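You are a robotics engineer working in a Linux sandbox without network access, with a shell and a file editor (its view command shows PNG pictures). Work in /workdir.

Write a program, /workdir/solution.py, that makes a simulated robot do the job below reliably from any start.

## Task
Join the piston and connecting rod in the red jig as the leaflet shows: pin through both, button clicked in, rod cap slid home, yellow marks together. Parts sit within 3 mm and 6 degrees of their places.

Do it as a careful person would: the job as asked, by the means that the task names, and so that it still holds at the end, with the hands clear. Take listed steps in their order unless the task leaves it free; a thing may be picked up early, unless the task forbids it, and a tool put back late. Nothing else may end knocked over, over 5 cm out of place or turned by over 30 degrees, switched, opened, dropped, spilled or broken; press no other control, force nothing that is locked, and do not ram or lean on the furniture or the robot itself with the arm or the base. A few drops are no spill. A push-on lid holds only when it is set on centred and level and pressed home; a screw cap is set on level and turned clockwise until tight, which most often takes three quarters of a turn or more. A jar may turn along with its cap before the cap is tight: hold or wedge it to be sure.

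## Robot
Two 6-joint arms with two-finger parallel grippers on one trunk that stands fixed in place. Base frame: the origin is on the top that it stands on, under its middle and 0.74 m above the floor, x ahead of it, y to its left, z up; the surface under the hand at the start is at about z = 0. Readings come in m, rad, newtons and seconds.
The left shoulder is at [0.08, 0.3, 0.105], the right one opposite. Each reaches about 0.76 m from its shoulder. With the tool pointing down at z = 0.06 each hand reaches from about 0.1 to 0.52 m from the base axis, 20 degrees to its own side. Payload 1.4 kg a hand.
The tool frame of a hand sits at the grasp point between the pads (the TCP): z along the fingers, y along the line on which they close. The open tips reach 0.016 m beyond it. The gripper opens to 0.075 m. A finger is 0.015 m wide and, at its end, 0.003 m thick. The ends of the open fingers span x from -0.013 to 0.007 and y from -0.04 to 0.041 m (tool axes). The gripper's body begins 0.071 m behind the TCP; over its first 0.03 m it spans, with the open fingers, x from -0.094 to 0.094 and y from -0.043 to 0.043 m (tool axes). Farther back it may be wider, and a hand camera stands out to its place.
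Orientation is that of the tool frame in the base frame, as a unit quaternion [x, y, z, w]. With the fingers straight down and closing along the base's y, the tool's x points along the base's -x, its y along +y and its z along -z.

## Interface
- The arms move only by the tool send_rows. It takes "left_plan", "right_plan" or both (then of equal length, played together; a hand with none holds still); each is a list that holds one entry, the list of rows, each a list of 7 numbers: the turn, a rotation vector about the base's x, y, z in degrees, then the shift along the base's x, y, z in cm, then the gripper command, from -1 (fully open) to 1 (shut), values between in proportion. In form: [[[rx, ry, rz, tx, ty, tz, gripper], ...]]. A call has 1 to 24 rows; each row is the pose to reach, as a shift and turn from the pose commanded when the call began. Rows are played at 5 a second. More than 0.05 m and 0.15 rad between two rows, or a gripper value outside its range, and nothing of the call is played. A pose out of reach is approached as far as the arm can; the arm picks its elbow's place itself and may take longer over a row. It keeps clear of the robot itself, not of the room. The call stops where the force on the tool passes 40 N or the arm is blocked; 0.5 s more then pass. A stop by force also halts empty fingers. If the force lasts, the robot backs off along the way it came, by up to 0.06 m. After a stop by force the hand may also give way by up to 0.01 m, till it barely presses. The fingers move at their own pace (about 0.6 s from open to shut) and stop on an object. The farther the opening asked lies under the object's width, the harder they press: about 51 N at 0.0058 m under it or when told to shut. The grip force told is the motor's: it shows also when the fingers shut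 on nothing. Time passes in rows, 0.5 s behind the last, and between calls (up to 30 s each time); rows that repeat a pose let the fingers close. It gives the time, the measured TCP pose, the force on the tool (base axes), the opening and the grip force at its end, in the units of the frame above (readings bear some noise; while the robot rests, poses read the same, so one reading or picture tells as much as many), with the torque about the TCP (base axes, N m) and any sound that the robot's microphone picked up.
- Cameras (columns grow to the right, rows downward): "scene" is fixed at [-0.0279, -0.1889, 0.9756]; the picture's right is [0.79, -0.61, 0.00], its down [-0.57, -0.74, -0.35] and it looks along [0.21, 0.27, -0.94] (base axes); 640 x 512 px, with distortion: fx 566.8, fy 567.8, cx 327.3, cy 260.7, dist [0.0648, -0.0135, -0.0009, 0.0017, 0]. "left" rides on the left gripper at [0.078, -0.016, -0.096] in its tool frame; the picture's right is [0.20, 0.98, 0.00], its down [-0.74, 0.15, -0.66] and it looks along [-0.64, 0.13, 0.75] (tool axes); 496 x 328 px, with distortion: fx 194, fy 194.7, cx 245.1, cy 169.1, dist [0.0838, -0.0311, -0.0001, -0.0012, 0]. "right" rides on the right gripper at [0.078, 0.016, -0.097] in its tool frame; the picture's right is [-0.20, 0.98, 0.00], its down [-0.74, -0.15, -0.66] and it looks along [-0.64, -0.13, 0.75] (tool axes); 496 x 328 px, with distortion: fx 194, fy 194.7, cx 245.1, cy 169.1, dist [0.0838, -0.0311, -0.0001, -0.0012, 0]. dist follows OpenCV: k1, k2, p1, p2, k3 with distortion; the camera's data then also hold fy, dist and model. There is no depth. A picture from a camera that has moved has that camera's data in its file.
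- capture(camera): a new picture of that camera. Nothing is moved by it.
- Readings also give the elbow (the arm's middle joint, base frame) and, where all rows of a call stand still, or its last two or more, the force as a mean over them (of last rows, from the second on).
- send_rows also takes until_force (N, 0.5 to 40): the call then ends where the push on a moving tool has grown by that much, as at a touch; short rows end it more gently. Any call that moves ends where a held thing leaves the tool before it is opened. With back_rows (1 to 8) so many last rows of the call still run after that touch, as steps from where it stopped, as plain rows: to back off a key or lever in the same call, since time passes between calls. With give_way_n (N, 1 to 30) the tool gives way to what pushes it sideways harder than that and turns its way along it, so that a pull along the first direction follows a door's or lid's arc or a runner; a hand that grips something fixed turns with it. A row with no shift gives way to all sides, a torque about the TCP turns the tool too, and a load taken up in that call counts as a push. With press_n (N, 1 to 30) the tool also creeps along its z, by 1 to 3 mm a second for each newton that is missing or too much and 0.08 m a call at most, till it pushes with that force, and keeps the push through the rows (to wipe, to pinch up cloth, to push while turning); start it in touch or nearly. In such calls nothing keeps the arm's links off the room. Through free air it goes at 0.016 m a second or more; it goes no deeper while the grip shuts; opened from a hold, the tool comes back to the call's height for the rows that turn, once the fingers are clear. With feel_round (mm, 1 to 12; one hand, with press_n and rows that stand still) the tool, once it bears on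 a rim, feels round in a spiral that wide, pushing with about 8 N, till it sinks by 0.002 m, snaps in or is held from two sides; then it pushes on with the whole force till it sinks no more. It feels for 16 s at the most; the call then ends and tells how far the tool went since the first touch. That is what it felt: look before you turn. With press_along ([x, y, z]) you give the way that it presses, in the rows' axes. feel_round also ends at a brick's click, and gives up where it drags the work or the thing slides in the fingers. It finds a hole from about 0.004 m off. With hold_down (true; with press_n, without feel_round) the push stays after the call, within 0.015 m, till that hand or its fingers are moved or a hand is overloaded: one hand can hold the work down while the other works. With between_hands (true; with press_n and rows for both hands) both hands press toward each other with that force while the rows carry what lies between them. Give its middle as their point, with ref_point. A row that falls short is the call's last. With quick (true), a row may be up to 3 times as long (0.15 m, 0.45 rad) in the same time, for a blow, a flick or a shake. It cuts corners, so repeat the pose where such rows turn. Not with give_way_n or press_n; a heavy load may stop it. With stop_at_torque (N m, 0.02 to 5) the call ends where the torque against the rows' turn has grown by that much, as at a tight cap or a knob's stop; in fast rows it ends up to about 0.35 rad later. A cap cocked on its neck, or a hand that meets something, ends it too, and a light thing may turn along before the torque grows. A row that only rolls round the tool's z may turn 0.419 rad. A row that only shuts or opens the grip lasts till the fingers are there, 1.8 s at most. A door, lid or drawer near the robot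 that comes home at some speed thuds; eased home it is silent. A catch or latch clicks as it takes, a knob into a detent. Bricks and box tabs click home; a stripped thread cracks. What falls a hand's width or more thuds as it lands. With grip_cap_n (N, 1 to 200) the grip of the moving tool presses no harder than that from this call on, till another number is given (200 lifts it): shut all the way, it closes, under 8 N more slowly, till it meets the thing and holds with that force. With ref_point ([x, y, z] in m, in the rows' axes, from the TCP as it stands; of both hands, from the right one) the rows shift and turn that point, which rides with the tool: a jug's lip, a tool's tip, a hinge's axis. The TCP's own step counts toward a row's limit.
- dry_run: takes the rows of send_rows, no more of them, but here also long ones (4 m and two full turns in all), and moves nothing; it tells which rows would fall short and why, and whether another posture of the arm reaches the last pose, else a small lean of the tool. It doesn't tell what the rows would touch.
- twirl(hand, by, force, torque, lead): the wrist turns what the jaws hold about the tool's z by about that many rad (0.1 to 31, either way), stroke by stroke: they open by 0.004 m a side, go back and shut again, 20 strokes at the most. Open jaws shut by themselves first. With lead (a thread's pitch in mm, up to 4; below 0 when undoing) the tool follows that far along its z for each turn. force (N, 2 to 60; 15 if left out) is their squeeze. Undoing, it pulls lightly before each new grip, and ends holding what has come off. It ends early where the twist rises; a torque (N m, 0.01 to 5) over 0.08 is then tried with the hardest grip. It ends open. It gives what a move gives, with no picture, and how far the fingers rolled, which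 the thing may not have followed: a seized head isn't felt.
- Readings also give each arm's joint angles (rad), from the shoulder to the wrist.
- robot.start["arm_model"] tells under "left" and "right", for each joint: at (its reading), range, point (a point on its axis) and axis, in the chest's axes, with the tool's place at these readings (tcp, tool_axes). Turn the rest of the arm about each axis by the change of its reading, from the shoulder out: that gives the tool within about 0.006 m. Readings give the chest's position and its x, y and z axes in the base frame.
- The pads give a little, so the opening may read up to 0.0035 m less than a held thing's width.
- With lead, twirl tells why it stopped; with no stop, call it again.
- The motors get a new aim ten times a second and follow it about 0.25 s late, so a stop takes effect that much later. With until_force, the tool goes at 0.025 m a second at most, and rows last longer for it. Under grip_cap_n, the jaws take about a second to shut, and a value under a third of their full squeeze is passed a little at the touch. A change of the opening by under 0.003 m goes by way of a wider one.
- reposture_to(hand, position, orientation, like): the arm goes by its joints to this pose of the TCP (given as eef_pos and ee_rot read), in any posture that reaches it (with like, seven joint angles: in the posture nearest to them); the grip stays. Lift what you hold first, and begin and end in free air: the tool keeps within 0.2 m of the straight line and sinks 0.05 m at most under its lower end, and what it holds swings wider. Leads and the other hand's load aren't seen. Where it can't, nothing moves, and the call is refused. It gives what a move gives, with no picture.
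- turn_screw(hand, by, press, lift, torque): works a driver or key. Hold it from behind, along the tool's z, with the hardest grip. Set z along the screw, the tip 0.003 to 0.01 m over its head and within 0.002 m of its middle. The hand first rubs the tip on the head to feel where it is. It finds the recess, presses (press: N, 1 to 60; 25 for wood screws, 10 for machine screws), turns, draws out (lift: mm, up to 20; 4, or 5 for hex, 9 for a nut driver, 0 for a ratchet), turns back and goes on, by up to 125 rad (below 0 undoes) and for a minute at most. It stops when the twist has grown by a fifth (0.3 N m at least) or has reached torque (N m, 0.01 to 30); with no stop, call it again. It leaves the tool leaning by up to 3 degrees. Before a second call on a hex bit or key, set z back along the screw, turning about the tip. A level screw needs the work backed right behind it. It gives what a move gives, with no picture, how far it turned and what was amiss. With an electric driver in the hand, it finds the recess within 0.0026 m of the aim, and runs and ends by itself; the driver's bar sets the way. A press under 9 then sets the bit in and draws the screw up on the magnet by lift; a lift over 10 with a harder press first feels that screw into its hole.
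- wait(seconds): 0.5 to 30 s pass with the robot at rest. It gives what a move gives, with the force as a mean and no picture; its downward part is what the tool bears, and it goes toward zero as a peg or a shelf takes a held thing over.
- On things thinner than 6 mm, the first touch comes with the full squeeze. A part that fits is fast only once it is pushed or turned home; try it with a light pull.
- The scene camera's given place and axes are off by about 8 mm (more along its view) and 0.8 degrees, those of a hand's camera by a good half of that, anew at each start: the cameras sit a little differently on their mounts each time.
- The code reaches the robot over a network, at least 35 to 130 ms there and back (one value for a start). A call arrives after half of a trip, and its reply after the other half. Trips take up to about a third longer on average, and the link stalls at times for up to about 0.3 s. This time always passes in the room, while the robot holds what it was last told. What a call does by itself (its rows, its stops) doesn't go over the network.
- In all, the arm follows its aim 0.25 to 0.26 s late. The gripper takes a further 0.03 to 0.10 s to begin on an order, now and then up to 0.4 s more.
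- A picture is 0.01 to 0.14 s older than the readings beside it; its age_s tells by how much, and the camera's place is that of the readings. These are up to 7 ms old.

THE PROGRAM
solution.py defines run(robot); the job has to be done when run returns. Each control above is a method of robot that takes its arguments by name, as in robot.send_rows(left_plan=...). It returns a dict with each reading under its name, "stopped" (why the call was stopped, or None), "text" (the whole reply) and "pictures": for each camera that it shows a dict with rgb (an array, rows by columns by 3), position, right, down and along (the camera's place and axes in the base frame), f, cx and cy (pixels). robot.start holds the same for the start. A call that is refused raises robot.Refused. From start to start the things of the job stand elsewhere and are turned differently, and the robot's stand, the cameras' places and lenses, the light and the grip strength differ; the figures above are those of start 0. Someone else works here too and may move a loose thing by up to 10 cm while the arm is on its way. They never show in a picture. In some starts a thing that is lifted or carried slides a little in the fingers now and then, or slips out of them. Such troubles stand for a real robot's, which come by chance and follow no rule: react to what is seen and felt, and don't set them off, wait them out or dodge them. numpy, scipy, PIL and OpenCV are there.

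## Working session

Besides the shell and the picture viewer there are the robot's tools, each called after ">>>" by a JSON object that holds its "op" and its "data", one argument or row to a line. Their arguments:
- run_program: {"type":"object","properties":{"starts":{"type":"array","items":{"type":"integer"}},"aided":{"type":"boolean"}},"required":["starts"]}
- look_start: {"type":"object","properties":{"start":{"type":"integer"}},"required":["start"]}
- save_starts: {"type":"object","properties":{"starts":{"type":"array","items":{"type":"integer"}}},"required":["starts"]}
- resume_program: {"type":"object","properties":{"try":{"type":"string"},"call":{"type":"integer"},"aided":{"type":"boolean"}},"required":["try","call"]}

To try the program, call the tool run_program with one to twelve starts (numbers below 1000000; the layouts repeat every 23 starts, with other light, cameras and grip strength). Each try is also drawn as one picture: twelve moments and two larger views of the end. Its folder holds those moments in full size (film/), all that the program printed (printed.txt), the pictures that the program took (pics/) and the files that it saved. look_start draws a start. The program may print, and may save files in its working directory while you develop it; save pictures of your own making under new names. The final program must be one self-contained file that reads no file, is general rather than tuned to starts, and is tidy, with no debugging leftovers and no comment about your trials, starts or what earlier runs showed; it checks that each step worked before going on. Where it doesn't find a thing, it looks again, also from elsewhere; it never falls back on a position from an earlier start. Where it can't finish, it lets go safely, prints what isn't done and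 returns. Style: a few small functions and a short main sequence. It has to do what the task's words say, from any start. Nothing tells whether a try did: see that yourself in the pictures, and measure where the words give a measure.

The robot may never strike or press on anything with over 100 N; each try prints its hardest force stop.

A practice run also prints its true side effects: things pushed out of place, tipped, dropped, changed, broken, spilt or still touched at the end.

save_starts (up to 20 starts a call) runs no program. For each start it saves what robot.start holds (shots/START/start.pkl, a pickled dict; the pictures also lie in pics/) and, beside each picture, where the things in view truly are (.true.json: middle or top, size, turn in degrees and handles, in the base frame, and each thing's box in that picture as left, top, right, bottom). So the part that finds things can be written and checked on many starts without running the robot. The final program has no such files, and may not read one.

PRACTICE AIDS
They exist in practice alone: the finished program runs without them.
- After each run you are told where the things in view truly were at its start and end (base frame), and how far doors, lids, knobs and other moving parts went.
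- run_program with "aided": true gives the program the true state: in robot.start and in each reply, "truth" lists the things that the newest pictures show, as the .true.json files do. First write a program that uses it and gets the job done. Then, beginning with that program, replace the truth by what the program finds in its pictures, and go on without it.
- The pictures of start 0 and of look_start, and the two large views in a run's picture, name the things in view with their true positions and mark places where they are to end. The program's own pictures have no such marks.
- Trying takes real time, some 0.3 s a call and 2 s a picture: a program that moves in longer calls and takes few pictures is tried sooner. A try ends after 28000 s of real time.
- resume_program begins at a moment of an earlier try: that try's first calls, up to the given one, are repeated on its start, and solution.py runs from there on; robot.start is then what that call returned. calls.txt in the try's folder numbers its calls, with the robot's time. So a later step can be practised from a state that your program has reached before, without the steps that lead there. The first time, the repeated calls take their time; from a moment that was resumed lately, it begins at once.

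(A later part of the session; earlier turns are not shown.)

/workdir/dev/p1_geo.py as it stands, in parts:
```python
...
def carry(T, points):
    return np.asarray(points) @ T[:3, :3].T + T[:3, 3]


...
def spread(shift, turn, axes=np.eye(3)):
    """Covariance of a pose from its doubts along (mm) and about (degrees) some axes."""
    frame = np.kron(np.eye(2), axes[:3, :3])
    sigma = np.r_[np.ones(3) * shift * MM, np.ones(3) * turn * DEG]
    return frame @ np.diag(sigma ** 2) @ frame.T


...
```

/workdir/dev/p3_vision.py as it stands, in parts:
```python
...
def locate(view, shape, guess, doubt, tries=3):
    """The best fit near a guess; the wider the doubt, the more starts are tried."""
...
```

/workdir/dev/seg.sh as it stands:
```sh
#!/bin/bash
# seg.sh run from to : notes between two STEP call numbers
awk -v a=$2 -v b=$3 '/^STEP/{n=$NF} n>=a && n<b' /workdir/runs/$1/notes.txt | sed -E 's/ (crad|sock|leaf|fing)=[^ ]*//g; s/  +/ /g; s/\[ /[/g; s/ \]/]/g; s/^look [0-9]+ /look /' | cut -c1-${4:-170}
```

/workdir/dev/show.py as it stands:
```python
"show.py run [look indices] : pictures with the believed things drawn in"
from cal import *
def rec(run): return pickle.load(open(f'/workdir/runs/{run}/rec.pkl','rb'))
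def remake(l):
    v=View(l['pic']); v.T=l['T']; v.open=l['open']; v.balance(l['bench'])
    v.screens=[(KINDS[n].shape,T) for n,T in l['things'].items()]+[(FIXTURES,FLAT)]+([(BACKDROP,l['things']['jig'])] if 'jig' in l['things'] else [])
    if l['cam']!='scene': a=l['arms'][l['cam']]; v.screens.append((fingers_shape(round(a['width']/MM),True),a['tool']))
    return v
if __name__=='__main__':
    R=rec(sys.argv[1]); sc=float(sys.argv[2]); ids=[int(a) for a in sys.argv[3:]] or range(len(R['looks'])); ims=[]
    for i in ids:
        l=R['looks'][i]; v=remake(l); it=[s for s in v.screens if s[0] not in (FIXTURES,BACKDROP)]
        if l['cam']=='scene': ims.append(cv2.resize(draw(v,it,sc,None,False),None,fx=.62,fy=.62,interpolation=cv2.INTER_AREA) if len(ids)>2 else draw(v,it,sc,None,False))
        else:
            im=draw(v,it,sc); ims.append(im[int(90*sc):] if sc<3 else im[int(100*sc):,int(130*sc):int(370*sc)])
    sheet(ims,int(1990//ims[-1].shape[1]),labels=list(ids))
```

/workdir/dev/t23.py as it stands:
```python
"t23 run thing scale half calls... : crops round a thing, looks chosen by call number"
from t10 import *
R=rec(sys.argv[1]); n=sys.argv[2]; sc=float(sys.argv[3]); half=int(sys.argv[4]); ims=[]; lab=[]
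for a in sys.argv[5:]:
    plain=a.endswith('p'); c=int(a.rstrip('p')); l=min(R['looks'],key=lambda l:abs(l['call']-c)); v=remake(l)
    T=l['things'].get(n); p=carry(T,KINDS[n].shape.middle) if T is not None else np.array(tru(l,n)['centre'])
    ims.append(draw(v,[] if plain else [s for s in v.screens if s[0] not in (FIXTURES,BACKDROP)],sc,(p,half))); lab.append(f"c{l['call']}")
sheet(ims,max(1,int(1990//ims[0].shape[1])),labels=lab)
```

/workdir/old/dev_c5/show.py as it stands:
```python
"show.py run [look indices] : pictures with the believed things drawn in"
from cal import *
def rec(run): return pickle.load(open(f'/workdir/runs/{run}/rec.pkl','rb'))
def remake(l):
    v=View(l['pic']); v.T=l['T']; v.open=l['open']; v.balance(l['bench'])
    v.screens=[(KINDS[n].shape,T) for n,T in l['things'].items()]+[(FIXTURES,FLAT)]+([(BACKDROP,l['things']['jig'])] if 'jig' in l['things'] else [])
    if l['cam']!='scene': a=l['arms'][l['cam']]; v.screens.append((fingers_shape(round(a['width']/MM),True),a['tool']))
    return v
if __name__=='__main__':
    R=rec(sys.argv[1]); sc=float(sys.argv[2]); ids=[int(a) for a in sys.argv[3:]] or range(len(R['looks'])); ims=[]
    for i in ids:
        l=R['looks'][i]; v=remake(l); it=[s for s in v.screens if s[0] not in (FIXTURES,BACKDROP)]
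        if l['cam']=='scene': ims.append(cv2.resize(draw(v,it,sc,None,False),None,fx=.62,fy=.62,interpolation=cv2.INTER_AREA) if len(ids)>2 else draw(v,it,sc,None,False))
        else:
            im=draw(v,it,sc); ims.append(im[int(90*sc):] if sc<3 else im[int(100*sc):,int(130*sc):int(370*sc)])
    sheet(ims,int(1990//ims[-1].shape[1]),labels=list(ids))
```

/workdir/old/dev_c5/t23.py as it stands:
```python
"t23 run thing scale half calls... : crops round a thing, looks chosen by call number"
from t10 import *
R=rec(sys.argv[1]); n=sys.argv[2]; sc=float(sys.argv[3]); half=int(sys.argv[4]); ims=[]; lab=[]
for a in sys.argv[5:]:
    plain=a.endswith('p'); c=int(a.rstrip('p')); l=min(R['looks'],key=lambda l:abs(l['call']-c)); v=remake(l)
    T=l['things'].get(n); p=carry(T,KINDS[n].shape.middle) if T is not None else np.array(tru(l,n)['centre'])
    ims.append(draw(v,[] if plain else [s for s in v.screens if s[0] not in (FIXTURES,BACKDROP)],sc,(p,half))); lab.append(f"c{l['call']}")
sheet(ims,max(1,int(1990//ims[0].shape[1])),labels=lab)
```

```bash
cd /workdir/runs; S=/workdir/dev/seg.sh; for s in 0 3 6 11 12 14; do echo "== $s"; awk '/^STEP/{p=($2=="seat_piston")} p' 018_start$s/notes.txt | grep -E "line_up\(\(0,0,7|go\(\(0,0,-3|go\(\(-7|^after" | sed -E 's/  +/ /g; s/\[ /[/g; s/ \]/]/g' | cut -c1-110; done; cd ../dev; export OMP_NUM_THREADS=1; python t23.py 018_start0 cap 3.2 60 284p 306p 311 313 331p 340 342 344 ; cp ../v/a.png ../v/b.png; python t23.py 018_start0 pin 3.2 60 169p 171p 173p 177p 180p 185p 187p 200p 202p 207p
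```

```text
== 0
 line_up((0,0,7),) c69 at [1.7 -0.9 9.6] [-0.3 -0.1 0.4] F[-2.4 3. 2.2] w43.7 
 go((0,0,-3),(0,0,-3)) c70 at [1. -0.7 9.2] [0.5 -0.6 0.5] F[-1. -1.6 18.9] w43.7 
 go((-7,0,-2),(-1,0,-3)) c71 at [-1.2 -0.3 9.2] [0.1 -1.5 -0.3] F[-3.1 -3.6 17.8] w43.7 
after c84: piston [-20.3 -0.4 59.5] [0. 6.8 -0.1] 
 line_up((0,0,7),) c104 at [0.3 -0.1 10.9] [-0. 0.1 -0.9] F[-5.1 3.2 6.2] w43.5 
 go((0,0,-3),(0,0,-3)) c105 at [0.5 -0.9 9.9] [0.8 -0.5 -1.] F[-0.8 0. 22.2] w43.5 
 go((-7,0,-2),(-1,0,-3)) c106 at [-1.1 -1.5 8.9] [0.2 -1.2 -0.9] F[-2.1 -3.4 22.3] w43.5 
after c114: piston [-27.8 0.2 52.3] [-0.3 -0. -0.2] 
== 3
 line_up((0,0,7),) c64 at [0.9 -0. 9.5] [0.3 -0.2 -0.1] F[-3.2 4. 0.] w43.7 
 go((0,0,-3),(0,0,-3)) c65 at [1.1 -0.5 8.5] [0.2 -0.1 -0.1] F[2.5 -1.5 17.3] w43.7 
 go((-7,0,-2),(-1,0,-3)) c66 at [-1.9 1.3 9.] [0.9 -1.5 -0.] F[2.4 -5.7 8.9] w43.7 
after c80: piston [-20.9 0.3 58.5] [0.9 7. 0.1] 
 line_up((0,0,7),) c106 at [-1.1 0. 6.4] [-0.3 -0. 0.7] F[2. -1.8 -3.8] w43.7 
 go((0,0,-3),(0,0,-3)) c107 at [-1.2 0.6 0.6] [-0.1 0.3 0.6] F[1.2 -2.1 12.5] w43.7 
 go((-7,0,-2),(-1,0,-3)) c108 at [-3.2 -0.1 1.1] [0.8 -0.6 -0.] F[4.1 -6.5 2.7] w43.7 
after c116: piston [-27.4 -0.1 51.8] [0.2 0.2 -0.3] 
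== 6
 line_up((0,0,7),) c178 at [1. -0.9 8.8] [-0.1 0.1 -0.1] F[-5. 3. 1.3] w43.8 
 go((0,0,-3),(0,0,-3)) c179 at [0. 0.1 8.] [-0. 0.1 -0.] F[0.6 -0.7 17.2] w43.8 
 go((-7,0,-2),(-1,0,-3)) c180 at [-2.4 0.2 8.2] [0.5 -1.3 0.1] F[3.9 -5.5 11.5] w43.8 
after c188: piston [-25.5 0.4 49.3] [-0.4 2.2 -0.9] 
== 11
 line_up((0,0,7),) c99 at [-0.7 -0.9 8.2] [0.3 0.1 -0.1] F[-4.1 3.7 -2.] w43.7 
 go((0,0,-3),(0,0,-3)) c100 at [-0.5 -0.3 -0.2] [0.1 0.2 0.2] F[-1. 1.7 7.9] w43.7 
 go((-7,0,-2),(-1,0,-3)) c101 at [-2.8 0.4 -0.4] [0.2 -0.5 -0.] F[4.9 -6.7 3.6] w43.7 
after c109: piston [-26.8 -0.1 51.7] [0.3 -0. -0.2] 
== 12
 line_up((0,0,7),) c88 at [1.2 -0.9 9.1] [0.3 0.1 0.3] F[-4.3 3.8 -0.1] w43.7 
 go((0,0,-3),(0,0,-3)) c89 at [0.5 -0.5 8.4] [0.1 -0. 0.3] F[0. -2.3 18.6] w43.7 
 go((-7,0,-2),(-1,0,-3)) c90 at [-1.7 0.1 8.4] [0.5 -1.4 0.3] F[2.3 -5.8 9.7] w43.7 
after c103: piston [-19.8 0.2 58.2] [0.6 8.6 -0.] 
 line_up((0,0,7),) c125 at [-1.1 -0.8 7.2] [-0.2 0.6 -0.1] F[-1. 0.2 -2.4] w43.7 
 go((0,0,-3),(0,0,-3)) c126 at [-1.1 -1.1 0.3] [-0.3 0.3 0.1] F[-1.3 0.5 7.6] w43.7 
 go((-7,0,-2),(-1,0,-3)) c127 at [-2.9 -0.7 1.] [-0.1 -0.7 0.1] F[3.1 -6.1 5.3] w43.7 
after c135: piston [-27. -0. 51.6] [0.1 0.7 -0.1] 
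== 14
 line_up((0,0,7),) c96 at [-0.5 -0.7 7.2] [0.2 0.8 0.] F[3.8 -1.9 -3.7] w43.7 
 go((0,0,-3),(0,0,-3)) c97 at [-1.6 -1.6 0.8] [-0.1 0.4 0.2] F[0.6 -0.7 11.1] w43.7 
 go((-7,0,-2),(-1,0,-3)) c98 at [-3.9 -1.3 1.5] [-0.1 -0.7 -0.] F[2.4 -6. 3.9] w43.7 
after c105: piston [-26.6 -0.1 50.5] [-0.2 0.3 0.] 
```

View /workdir/v/b.png

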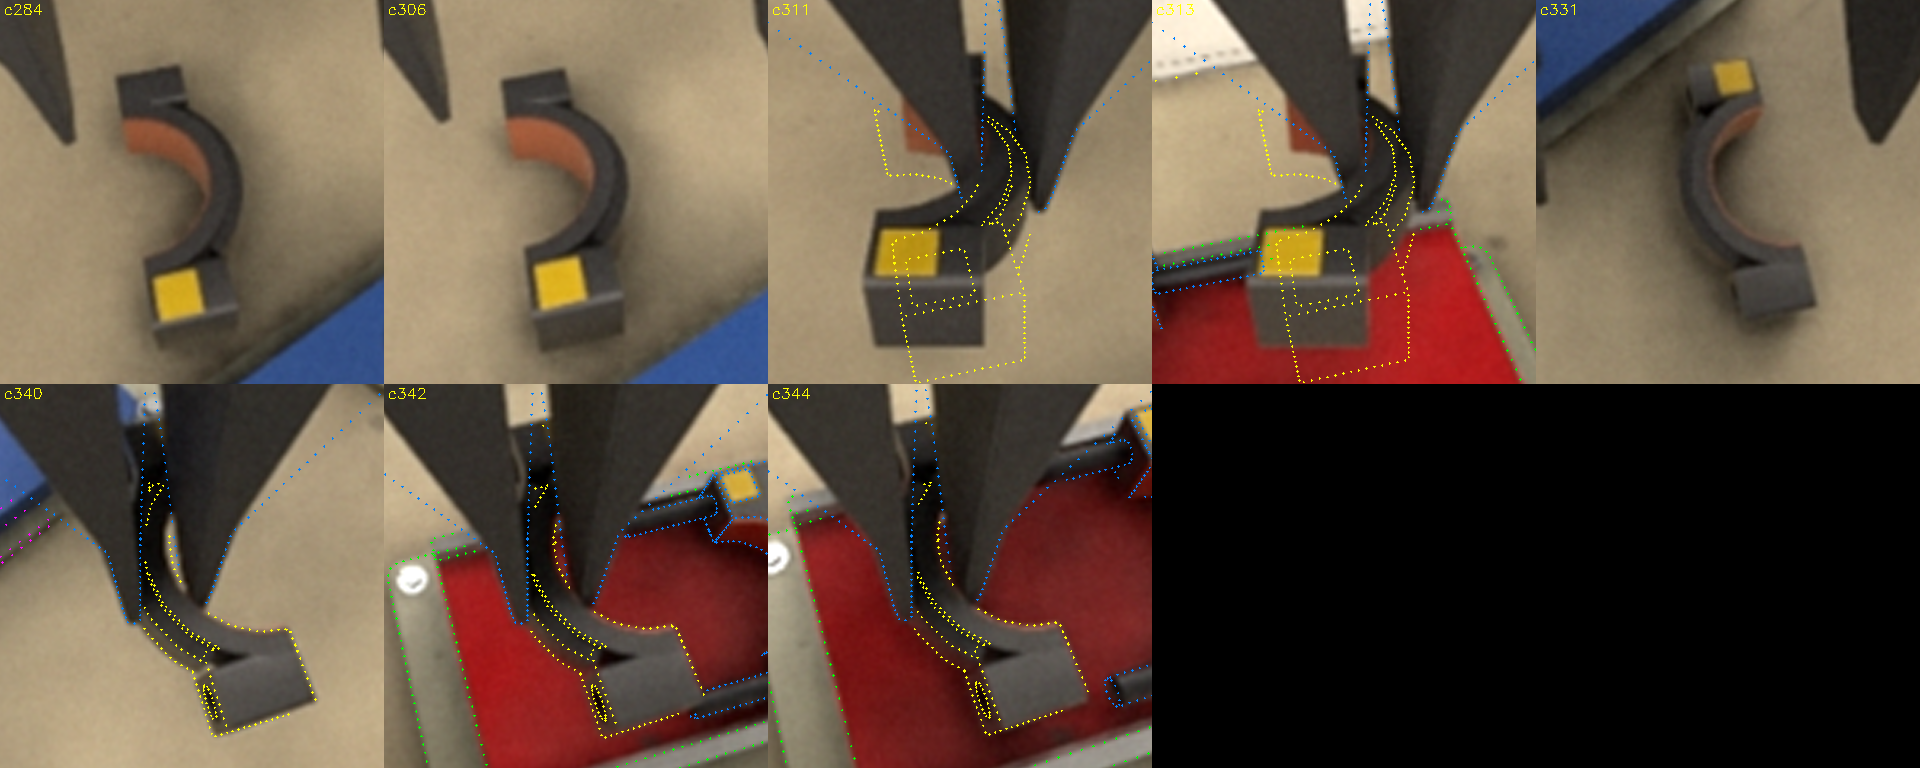

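View /workdir/v/a.png

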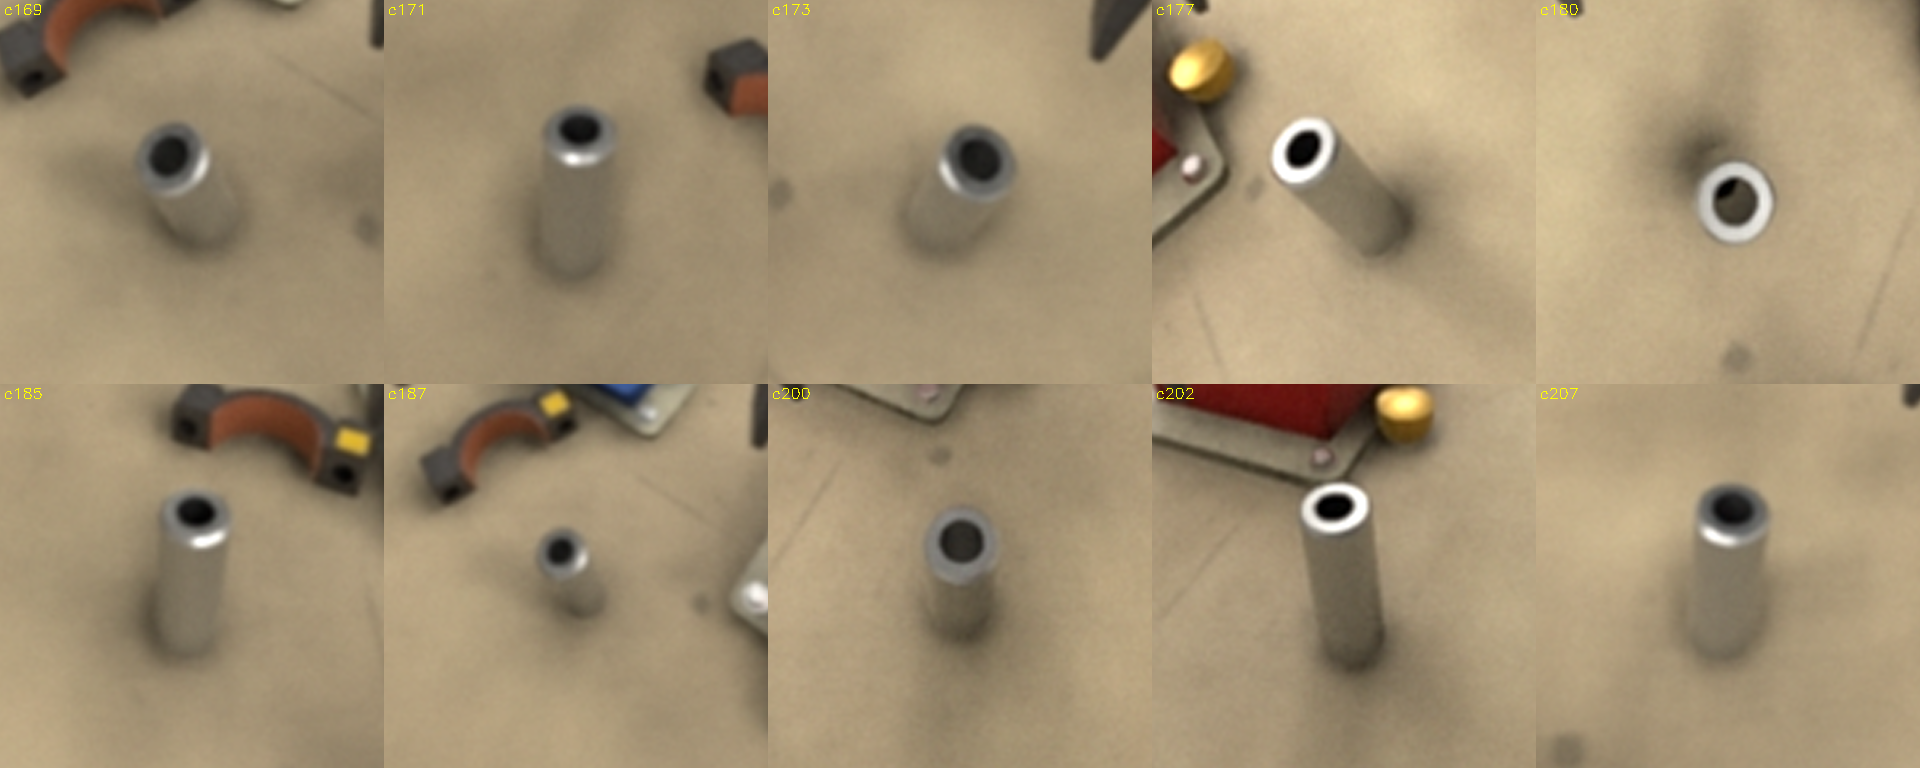

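```bash
cd /workdir/runs; S=/workdir/dev/seg.sh; $S 018_start6 0 20 ; $S 018_start6 20 154 | grep -E "^(conf|after)"; $S 018_start6 154 351 150 | grep -vE " go\(| line_up| arrive| let_go" | head -90
```

```text
STEP survey call 0
look scene c3 
look left c6 jig=0.71/0.7/6
look left c8 jig=0.78/0.5/6
look left c10 jig=0.67/0.8/3
look right c15 jig=0.56/0.8/24
look right c17 jig=0.48/0.9/5
look right c20 jig=0.54/0.9/9
after c20: 
confirm True c27 rod [0.365 0.083 0.012] tilt 1 | true off [-8. -4. 2.] tilt 0
confirm True c32 piston [0.166 0.234 0.039] tilt 1 | true off [-6. -0. 1.] tilt 1
confirm True c36 cap [0.114 -0.077 0.013] tilt 0 | true off [-7. -1. 3.] tilt 0
confirm True c43 button [0.335 -0.281 0.007] tilt 0 | true off [-11. 3. -1.] tilt 0
confirm False c47 pin [0.486 0.349 0.008] tilt 90 | true off [109. 725. -16.] tilt 0
confirm False c54 pin [0.372 -0.379 0.024] tilt 0 | true off [-5. -3. 0.] tilt 0
confirm False c57 pin [0.356 0.141 0.024] tilt 0 | true off [-21. 517. -0.] tilt 0
confirm False c63 pin [0.109 -0.088 0.01] tilt 90 | true off [-268. 288. -14.] tilt 0
confirm False c72 pin [0.091 -0.036 0.023] tilt 1 | true off [-286. 340. -1.] tilt 0
confirm False c83 pin [0.026 -0.228 0.009] tilt 90 | true off [-351. 148. -15.] tilt 0
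confirm False c95 pin [0.053 -0.48 0.012] tilt 90 | true off [-324. -104. -12.] tilt 0
confirm False c110 pin [0.373 -0.383 0.024] tilt 0 | true off [-4. -7. 0.] tilt 0
confirm False c113 pin [0.053 -0.48 0.012] tilt 90 | true off [-324. -104. -12.] tilt 0
confirm False c113 pin [0.02 -0.317 0.01] tilt 90 | true off [-357. 59. -14.] tilt 0
confirm False c122 pin [0.021 -0.27 0.01] tilt 90 | true off [-356. 106. -14.] tilt 0
confirm False c136 pin [0.025 -0.225 0.01] tilt 90 | true off [-352. 151. -14.] tilt 0
confirm False c152 pin [0.357 0.123 0.024] tilt 0 | true off [-20. 499. 0.] tilt 0
after c154: 
STEP seat_piston call 154
look left c156 jig=0.64/0.5/3 rod=0.64/0.8/1 pist=0.57/1.0/1
take piston left lean 4 open 62 c156 piston [0.165 0.23 0.04] tilt 4 | true off [-9. -1. 2.] tilt 4
look left c159 jig=0.59/0.5/2 pist=0.60/1.0/2
 width 43.8 in hand [0.3 0. 0.4 0. 7.3 0.]
look left c165 pist=0.56/0.9/3
look left c167 jig=0.66/0.5/0 rod=0.71/0.5/1 pist=0.57/0.9/0
look left c169 jig=0.62/0.4/0 rod=0.64/0.4/0 pist=0.57/0.9/0
look left c174 jig=0.63/0.4/0 rod=0.63/0.3/0 pist=0.60/0.9/0
look left c181 jig=0.60/0.4/4 rod=0.65/0.3/0 pist=0.60/0.9/0
look left c185 jig=0.83/0.3/2 rod=0.64/0.9/0 pist=0.50/1.0/6
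look left c188 jig=0.65/0.6/1 rod=0.65/1.0/1 pist=0.55/0.9/7 cap=0.60/0.6/2
after c188: piston [-25.5 0.4 49.3] [-0.4 2.2 -0.9] 
STEP lay_rod call 188
look left c190 jig=0.73/0.6/0 rod=0.54/0.9/2 pist=0.68/1.0/6
take rod left lean 11 open 40 c190 rod [0.364 0.084 0.013] tilt 1 | true off [-9. -3. 3.] tilt 0
look left c192 jig=0.63/0.3/1 rod=0.56/0.9/0
 width 22.1 in hand [-0.3 0. -1.6 0. -8.7 0.]
look left c200 jig=0.54/0.5/5 rod=0.71/0.3/1
look left c202 jig=0.65/0.4/1 rod=0.70/0.3/0 cap=0.71/1.0/2
look left c204 jig=0.69/0.3/1 rod=0.68/0.3/0 cap=0.66/1.0/1
look left c211 jig=0.75/0.5/1 rod=0.55/0.9/11 pist=0.63/0.6/0
after c211: piston [-27.7 0.7 50.] [-0.2 0.8 -1.1] rod [17.6 -1.1 48.2] [-3. -1.2 -1.1] rod[126. -3. 1.]t5
STEP lay_rod call 211
look left c213 jig=0.71/0.6/1 rod=0.59/0.8/5 pist=0.58/0.6/1
take rod right lean 8 open 28 c213 rod [0.242 0.011 0.055] tilt 4 | true off [-9. -2. 1.] tilt 5
look right c217 jig=0.55/0.5/3 rod=0.45/0.9/6 pist=0.43/0.7/0
PRINT Setback: the fingers missed the rod.
after c226: piston [-27.5 0.6 50.1] [-0.3 0.6 -1.] rod [17.8 -1.6 49.] [-4. -1.6 -1.3] rod[126. 1. -1.]t0
STEP lay_rod call 226
look right c228 jig=0.60/0.5/2 rod=0.48/0.8/4 pist=0.44/0.7/1 cap=0.51/1.0/2
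take rod left lean 12 open 28 c228 rod [0.245 0.011 0.055] tilt 2 | true off [-10. -2. 3.] tilt 0
look left c233 jig=0.70/0.4/1 rod=0.63/0.8/4 cap=0.69/1.0/3
 width 22.3 in hand [-0.4 0. -1.6 0. 2.6 0.]
look left c239 jig=0.64/0.4/1 rod=0.68/0.3/0 cap=0.69/1.0/8
look left c241 jig=0.64/0.4/1 rod=0.69/0.3/0 cap=0.71/1.0/1
look left c243 jig=0.66/0.3/0 rod=0.65/0.3/0 cap=0.68/1.0/1
look left c249 jig=0.69/0.5/4 rod=0.61/0.9/20 cap=0.53/0.7/1
after c249: piston [-27.5 0.5 50.1] [-0.2 0.5 -1.] rod [18.3 -0.3 48.5] [-4.1 -2. -1.3] rod[127. -2. 1.]t5
STEP lay_rod call 249
look left c251 jig=0.75/0.5/0 rod=0.58/0.9/3 pist=0.66/0.6/0
take rod right lean 18 open 28 c251 rod [0.243 0.011 0.056] tilt 5 | true off [-9. -1. 2.] tilt 5
look right c256 jig=0.45/0.4/1 rod=0.41/0.9/5 pist=0.39/0.8/1
 width 21.9 in hand [-0.8 0. -1.5 0. 1.8 0.]
look right c265 jig=0.49/0.2/1 rod=0.47/0.8/2
look right c267 jig=0.47/0.2/0 rod=0.51/0.8/0
look right c269 jig=0.49/0.2/1 rod=0.48/0.8/0
look right c277 jig=0.53/0.6/2 rod=0.43/0.9/13 pist=0.61/0.2/0 cap=0.52/0.9/0
look right c279 jig=0.54/0.7/2 rod=0.40/0.9/2 pist=0.39/0.8/0 butt=0.71/0.9/4
after c279: piston [-27.5 0.6 50.3] [-0.2 0.5 -1.] rod [23.4 -0.5 48.] [0.2 -0.3 -0.5] rod[134. -2. 1.]t5
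STEP lay_rod call 279
look left c282 jig=0.69/0.6/1 rod=0.53/0.9/7 pist=0.58/0.5/1
take rod left lean 3 open 34 c282 rod [0.243 0.004 0.056] tilt 3 | true off [-9. -1. 2.] tilt 5
look left c285 jig=0.69/0.4/1 rod=0.52/0.9/2 cap=0.72/1.0/1
 width 22.7 in hand [-0.7 0. 1.6 0. -8.5 0.]
look left c292 jig=0.67/0.4/6 rod=0.70/0.3/4 cap=0.70/1.0/11
look left c294 jig=0.64/0.4/5 rod=0.71/0.3/0 cap=0.71/1.0/3
look left c296 jig=0.76/0.3/1 rod=0.67/0.3/0 cap=0.69/1.0/0
look left c302 jig=0.72/0.5/3 rod=0.66/0.9/10 cap=0.53/0.7/1
after c302: piston [-27.4 0.6 50.3] [-0.3 0.4 -0.9] rod [20.1 0.4 48.5] [-0.3 -0.6 -0.6] rod[129. -0. -1.]t0
STEP slide_rod call 302
take rod left lean 1 open 28 c302 rod [0.244 0.009 0.053] tilt 1 | true off [-10. -1. 1.] tilt 0
look left c304 jig=0.70/0.4/1 rod=0.57/0.9/2 cap=0.74/0.9/0
PRINT Setback: the fingers missed the rod.
after c313: piston [-27.4 0.6 50.3] [-0.2 0.4 -0.9] rod [20.1 0.3 48.6] [-0.3 -0.8 -0.5] rod[129. 2. -1.]t0
STEP slide_rod call 313
take rod right lean 9 open 28 c313 rod [0.244 0.009 0.054] tilt 1 | true off [-12. -1. 2.] tilt 0
look right c318 jig=0.53/0.4/1 rod=0.41/0.9/8 pist=0.45/0.7/1
look right c321 jig=0.53/0.6/1 rod=0.40/1.0/2 pist=0.58/0.3/1 cap=0.53/0.9/1
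PRINT Setback: the rod is not under the hand.
after c321: piston [-27.4 0.6 50.4] [-0.3 0.4 -0.9] rod [20.1 0.8 48.6] [-0.3 -0.9 -0.5] rod[129. 2. -1.]t0
STEP slide_rod call 321
take rod left lean 11 open 28 c321 rod [0.245 0.009 0.054] tilt 1 | true off [-11. -1. 2.] tilt 0
look left c325 jig=0.69/0.4/0 rod=0.58/0.8/8 cap=0.70/1.0/1
 width 22.1 in hand [0.1 0. -0.3 0. -1.3 0.]
look left c333 jig=0.69/0.3/1 rod=0.68/0.3/0 cap=0.66/1.0/0
look left c339 jig=0.74/0.2/0 rod=0.74/0.2/0 pist=0.59/0.2/1 cap=0.65/1.0/0
look left c345 pist=0.58/0.4/4 cap=0.67/1.0/0
look left c349 jig=0.71/0.6/1 rod=0.63/0.8/8 pist=0.61/0.7/1 cap=0.72/1.0/1
look left c351 jig=0.74/0.6/1 rod=0.58/0.7/1 pist=0.52/0.9/0
after c351: piston [-27.5 0.3 50.7] [-0.6 -0.3 -0.8] rod [-26.6 0.2 48.7] [-0.3 -0.7 -0.1] rod[82. 1. -2.]t0
```

```bash
cd /workdir/runs; S=/workdir/dev/seg.sh; f() { awk -v k="$2" '/^STEP/{p=($2~k)} p' $1/notes.txt | grep -vE "^(look|after|confirm)| let_go| arrive" | sed -E 's/  +/ /g; s/\[ /[/g; s/ \]/]/g; s/ F\[.*\] w/ w/' | cut -c1-100; }; for s in 3 14; do echo "== $s"; f 018_start$s button; done;  for s in 11 12; do echo "== $s"; f 018_start$s slide_cap; done; $S 018_start11 17 74 | grep -E "^conf"; cd ../dev; export OMP_NUM_THREADS=1; cat > t30.py <<'EOF'
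"in-hand poses of a part against the planned grip"
from t10 import *
n=sys.argv[1]
for run in sys.argv[2:]:
    R=rec(run); last=None
    for l in R['looks']:
        a=l['arms'].get(l['cam'])
        if not a or a['held']!=n: last=None; continue
        if last: continue
        last=1; T=l['things'][n]; v=remake(l); f=max((locate(v,KINDS[n].shape,T,spread(4,9),10) for _ in range(2)),key=merit_of)
        H=inv(f.T)@a['tool']; pad=carry(H,PAD)*1000
        print(run,l['call'],f'{f.score:.2f} (was {l["fits"].get(n,[0])[0]:.2f}) w{a["width"]*1000:.1f} pad',pad.round(1),'tool x',H[:3,0].round(2),'y',H[:3,1].round(2))
EOF
python t30.py cap 018_start{0,3,6,11,12,14}
```

```text
== 3
STEP insert_button call 202
take button right lean 19 open 41 c204 button [0.367 -0.181 0.006] tilt 1 | true off [5. -3. -2.] ti
 width 21.4 in hand [-0.4 0. 1.3 0. -2.6 0.]
 go((0,0,10),None) c216 at [-1.5 1.1 12.2] [0.1 0.5 0.] w21.4 
 line_up((0,0,10),) c221 at [0.6 0.6 10.6] [-0.2 0.2 -0.2] w21.4 
 go((0,0,-3),(0,0,-1)) c222 at [0. 0.5 -0.2] [0.2 0.2 -0.2] w21.4 
 press((0,0,-6),) c224 at [0.3 0.7 0.5] [0.2 0.3 -0.2] w21.4 
 press((0,0,-12),) c226 at [0.6 1.8 0.2] [0.2 0.3 -0.4] w21.4 
STEP push_button call 232
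 go((0,0,9),None) c236 at [1.2 -0.6 7.] [0.1 0.1 -0.2] w0.0 
 line_up((0,0,9),1.2) c241 at [-0.2 -0.3 7.4] [0.5 0.5 0.2] w0.0 
 go((0,0,-2),(0,0,-1)) c242 at [-1.5 -0.8 2.3] [-0.1 0.6 0.2] w0.0 SNAP
== 14
STEP insert_button call 197
take button left lean 10 open 35 c199 button [0.168 0.006 0.008] tilt 1 | true off [-8. -1. -0.] til
 width 21.3 in hand [1.1 0. 0.8 0. 2.5 0.]
 go((0,0,10),None) c212 at [-0.1 -1.9 10.7] [-0.1 0.1 0.1] w21.3 
 line_up((0,0,10),) c217 at [0.3 -0.5 10.8] [-0. 0.2 -1.1] w21.3 
 go((0,0,-3),(0,0,-1)) c218 at [-2. -2.8 4.1] [-0.5 0.5 0.1] w21.3 
 go((0,0,10),None) c219 at [0.3 0.9 10.3] [0.1 -0.1 0.1] w21.3 
 line_up((0,0,10),) c221 at [0. 0.1 10.] [0.1 -0.2 0.6] w21.3 
 go((0,0,-3),(0,0,-1)) c222 at [-3. -1.8 3.9] [-0.3 0.3 0.7] w21.3 
 go((1.5,0,10),None) c223 at [1.3 -0.9 8.5] [-0. 0.1 0.1] w21.3 
 line_up((1.5,0,10),) c226 at [1.5 -0.3 9.9] [0.2 -0.3 -0.2] w21.3 
 go((1.5,0,-3),(0,0,-1)) c227 at [-0.4 -0.6 0.] [-0.1 0.4 0.1] w21.3 
 press((0,0,-6),) c229 at [-0.2 -0.5 0.6] [-0.1 0.3 0.2] w21.3 
 press((0,0,-12),) c231 at [-0.1 -1. 0.5] [-0.3 0.3 0.2] w21.3 
STEP push_button call 236
 go((0,0,9),None) c239 at [-0.2 0.1 11.2] [-0.1 -0.4 0.1] w0.0 
 line_up((0,0,9),1.2) c242 at [-0.2 0.5 8.6] [-0.6 -0.1 0.2] w0.0 
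 go((0,0,-2),(0,0,-1)) c243 at [-1.9 -2.2 1.] [-0.2 0.1 0.1] w0.0 SNAP
== 11
STEP slide_cap call 277
take cap right lean 0 open 22 c277 cap [0.247 -0.118 0.051] tilt 0 | true off [-8. -5. -1.] tilt 0
 width 12.4 in hand [-3. 0. 1.7 0. -1. 0.]
 go((37,0,2.5),None) c287 at [44.6 -0.2 -1.5] [0.2 -1.7 1.4] w11.7 
 line_up((37,0,2.5),0.7) c292 at [44.8 0. -0.5] [-0.2 -1.4 0.] w10.8 
 go((35,0,-0.5),(0,0,-0.5)) c293 at [40.9 -0.3 -0.8] [0.1 -1.2 0.4] w10.8 
 go((23,0,0),(-1.5,0.0,-0.5)) c294 at [24.2 -0.2 -0.6] [0.4 -0.2 0.3] w10.7 
 go((-3,0,0),(-2,0,0)) c295 at [5.2 0. -0.1] [-0.2 -1.2 0.7] w10.6 
 press((-8,0,-1),) c297 at [-0. 0.2 0.3] [0.1 -0.1 1.3] w10.6 
== 12
STEP slide_cap call 278
take cap right lean 10 open 22 c278 cap [0.251 -0.06 0.051] tilt 0 | true off [0. 2. -4.] tilt 5
 width 11.1 in hand [0.3 0. 0.9 0. 11.4 0.]
 go((37,0,2.5),None) c287 at [38.7 -1.7 -0.7] [-0.7 -0.4 0.3] w11.1 
 line_up((37,0,2.5),0.7) c292 at [38.2 -1.1 2.6] [-0.3 0.1 -0.2] w11.1 
 go((35,0,-0.5),(0,0,-0.5)) c293 at [37.3 -1.7 -0.5] [-0.4 -0.4 -0.1] w11.1 
 go((23,0,0),(-1.5,0.0,-0.5)) c294 at [35.2 -2.3 -1.9] [-0.2 -2.6 0.7] w11.1 
 go((23,4,0),(-1.5,1.5,-0.5)) c295 at [35.6 -0.8 -1.9] [-0.5 -2.9 0.4] w11.1 
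 go((23,-4,0),(-1.5,-1.5,-0.5)) c296 at [35.6 -3.2 -1.4] [-0.1 -2.6 0.2] w11.1 
 go((23,6.0,0),(-1.5,2.25,-0.5)) c297 at [35.3 -0.5 -1.6] [-0.9 -2.7 1.] w11.1 
 go((23,-6.0,0),(-1.5,-2.25,-0.5)) c298 at [33.6 -13.2 -0.6] [-1.6 -2.1 0.7] w11.1 
 go((42,0,0),(1,0,0)) c299 at [46.1 -2.9 -0.9] [-0.6 -0.8 0.3] w10.9 
STEP slide_cap call 322
take cap right lean 9 open 22 c322 cap [0.252 -0.061 0.051] tilt 1 | true off [-1. 2. -4.] tilt 5
 width 10.7 in hand [-0.9 0. 0.8 0. 4.3 0.]
 go((37,0,2.5),None) c329 at [39.4 -1.3 0.3] [-0.7 -0.2 -0.3] w10.7 
 line_up((37,0,2.5),0.7) c334 at [36.1 0.6 1.6] [0.1 -0.4 0.2] w10.5 
 go((35,0,-0.5),(0,0,-0.5)) c335 at [36. 0.8 -0.1] [0.1 -0.1 -0.2] w10.5 
 go((23,0,0),(-1.5,0.0,-0.5)) c336 at [26.8 1. -1.] [0.4 -0.9 -0.4] w10.5 
 go((-3,0,0),(-2,0,0)) c337 at [-1.9 0.9 -0.1] [0. -0.1 -0.4] w10.5 
 press((-8,0,-1),) c339 at [-1.6 1.6 -0.1] [0.3 -0.2 -0.2] w10.5 
confirm False c21 rod [0.348 -0.085 0.01] tilt 0 | true off [-8. -3. -0.] tilt 0
confirm False c23 rod [0.247 -0.24 0.008] tilt 1 | true off [-109. -158. -2.] tilt 0
confirm True c55 rod [0.347 -0.089 0.007] tilt 1 | true off [-9. -7. -3.] tilt 0
confirm True c59 piston [0.346 0.323 0.037] tilt 1 | true off [0. -6. -1.] tilt 1
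confirm True c66 cap [0.2 -0.21 0.007] tilt 1 | true off [-10. -1. -3.] tilt 0
confirm True c70 button [0.425 -0.173 0.005] tilt 0 | true off [-10. -9. -3.] tilt 0
confirm True c74 pin [0.333 -0.264 0.022] tilt 0 | true off [-12. -6. -2.] tilt 0
018_start0 311 0.68 (was 0.17) w11.6 pad [24.7 -2.2 -1.3] tool x [ 0.21 -0.96 -0.16] y [-0.98 -0.21 -0.03]
018_start0 340 0.64 (was 0.55) w12.2 pad [25.1  4.3 12.3] tool x [0.1  0.93 0.35] y [ 0.99 -0.11  0.01]
018_start0 360 0.62 (was 0.52) w11.1 pad [24.5 -0.8 -1.7] tool x [ 0.18 -0.96 -0.2 ] y [-0.98 -0.17 -0.04]
018_start3 259 0.72 (was 0.66) w11.5 pad [25.2 -1.5  2.4] tool x [ 0.21 -0.98  0.02] y [-0.98 -0.21 -0.  ]
018_start3 277 0.66 (was 0.65) w10.1 pad [24.8 -1.6  0.8] tool x [ 0.09 -0.98 -0.18] y [-0.99 -0.08 -0.06]
018_start6 568 0.64 (was 0.18) w12.0 pad [25.  -2.4  2.2] tool x [ 0.22 -0.97  0.02] y [-0.97 -0.22 -0.02]
018_start6 600 0.64 (was 0.09) w12.1 pad [24.9 -4.1  1.7] tool x [ 0.19 -0.98  0.02] y [-0.98 -0.19 -0.01]
018_start6 628 0.69 (was 0.17) w11.3 pad [24.9 -0.8  1. ] tool x [ 0.22 -0.96 -0.17] y [-0.97 -0.22 -0.03]
018_start6 659 0.68 (was 0.09) w12.3 pad [24.8 -4.4  0.1] tool x [ 0.19 -0.98  0.01] y [-0.98 -0.19 -0.01]
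018_start6 691 0.75 (was 0.21) w11.6 pad [25.2  1.4  3.4] tool x [0.24 0.97 0.01] y [ 0.97 -0.24 -0.  ]
018_start6 715 0.62 (was 0.15) w11.6 pad [25.2 -0.2  3.9] tool x [ 0.27 -0.96  0.01] y [-0.96 -0.27 -0.02]
018_start6 746 0.63 (was 0.09) w12.0 pad [24.7 -4.2  1.5] tool x [ 0.18 -0.98  0.01] y [-0.98 -0.18 -0.01]
018_start6 775 0.70 (was 0.66) w10.4 pad [24.6 -3.1  2. ] tool x [ 0.13 -0.98 -0.16] y [-0.99 -0.12 -0.05]
018_start6 800 0.60 (was 0.53) w10.8 pad [24.5 -2.5 -0.5] tool x [ 0.13 -0.99  0.01] y [-0.99 -0.13  0.  ]
018_start11 242 0.68 (was 0.45) w11.3 pad [25.7  1.5  2.8] tool x [0.2  0.98 0.  ] y [ 0.98 -0.2   0.  ]
018_start11 261 0.70 (was 0.55) w12.2 pad [24.8 -3.8 -0.7] tool x [ 0.21 -0.98  0.01] y [-0.98 -0.21 -0.01]
018_start11 288 0.67 (was 0.55) w11.7 pad [23.9 -2.   3.2] tool x [ 0.11 -0.99 -0.  ] y [-0.99 -0.11 -0.04]
018_start12 266 0.75 (was 0.73) w10.4 pad [24.6 -3.6  0.8] tool x [ 0.1  -0.98 -0.17] y [-0.99 -0.09 -0.04]
018_start12 288 0.66 (was 0.49) w11.1 pad [25.   0.2  0. ] tool x [ 0.21 -0.96 -0.21] y [-0.98 -0.2  -0.03]
018_start12 312 0.73 (was 0.64) w11.1 pad [24.9 -0.3  1.2] tool x [ 0.19 -0.97 -0.18] y [-0.98 -0.19 -0.03]
018_start12 330 0.68 (was 0.64) w10.7 pad [24.9 -0.1 -0.1] tool x [ 0.16 -0.96 -0.22] y [-0.99 -0.15 -0.05]
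018_start14 264 0.70 (was 0.21) w11.5 pad [24.8 -0.7  3.1] tool x [ 0.24 -0.97  0.01] y [-0.97 -0.24 -0.  ]
018_start14 292 0.69 (was 0.11) w11.3 pad [24.7 -1.5  3.2] tool x [ 0.22 -0.97  0.01] y [-0.97 -0.22  0.  ]
018_start14 318 0.71 (was 0.69) w10.4 pad [24.5 -0.9 -0.7] tool x [ 0.13 -0.93 -0.35] y [-0.99 -0.12 -0.06]
018_start14 340 0.67 (was 0.58) w11.1 pad [24.6 -1.6  0.7] tool x [ 0.17 -0.99 -0.02] y [-0.99 -0.17 -0.01]
```

```bash
cd /workdir; ls; wc -l dev/p[0-9]*.py
```

```text
dev
old
pics
runs
shots
solution.py
start0
v
  226 dev/p1_geo.py
  158 dev/p2_models.py
  264 dev/p3_vision.py
   89 dev/p4_kin.py
   49 dev/p5_belief.py
  183 dev/p6_arm.py
  241 dev/p7_cell.py
  150 dev/p8_find.py
  148 dev/p9_plan.py
  180 dev/p9y_hand.py
  254 dev/p9z_job.py
 1942 total
```

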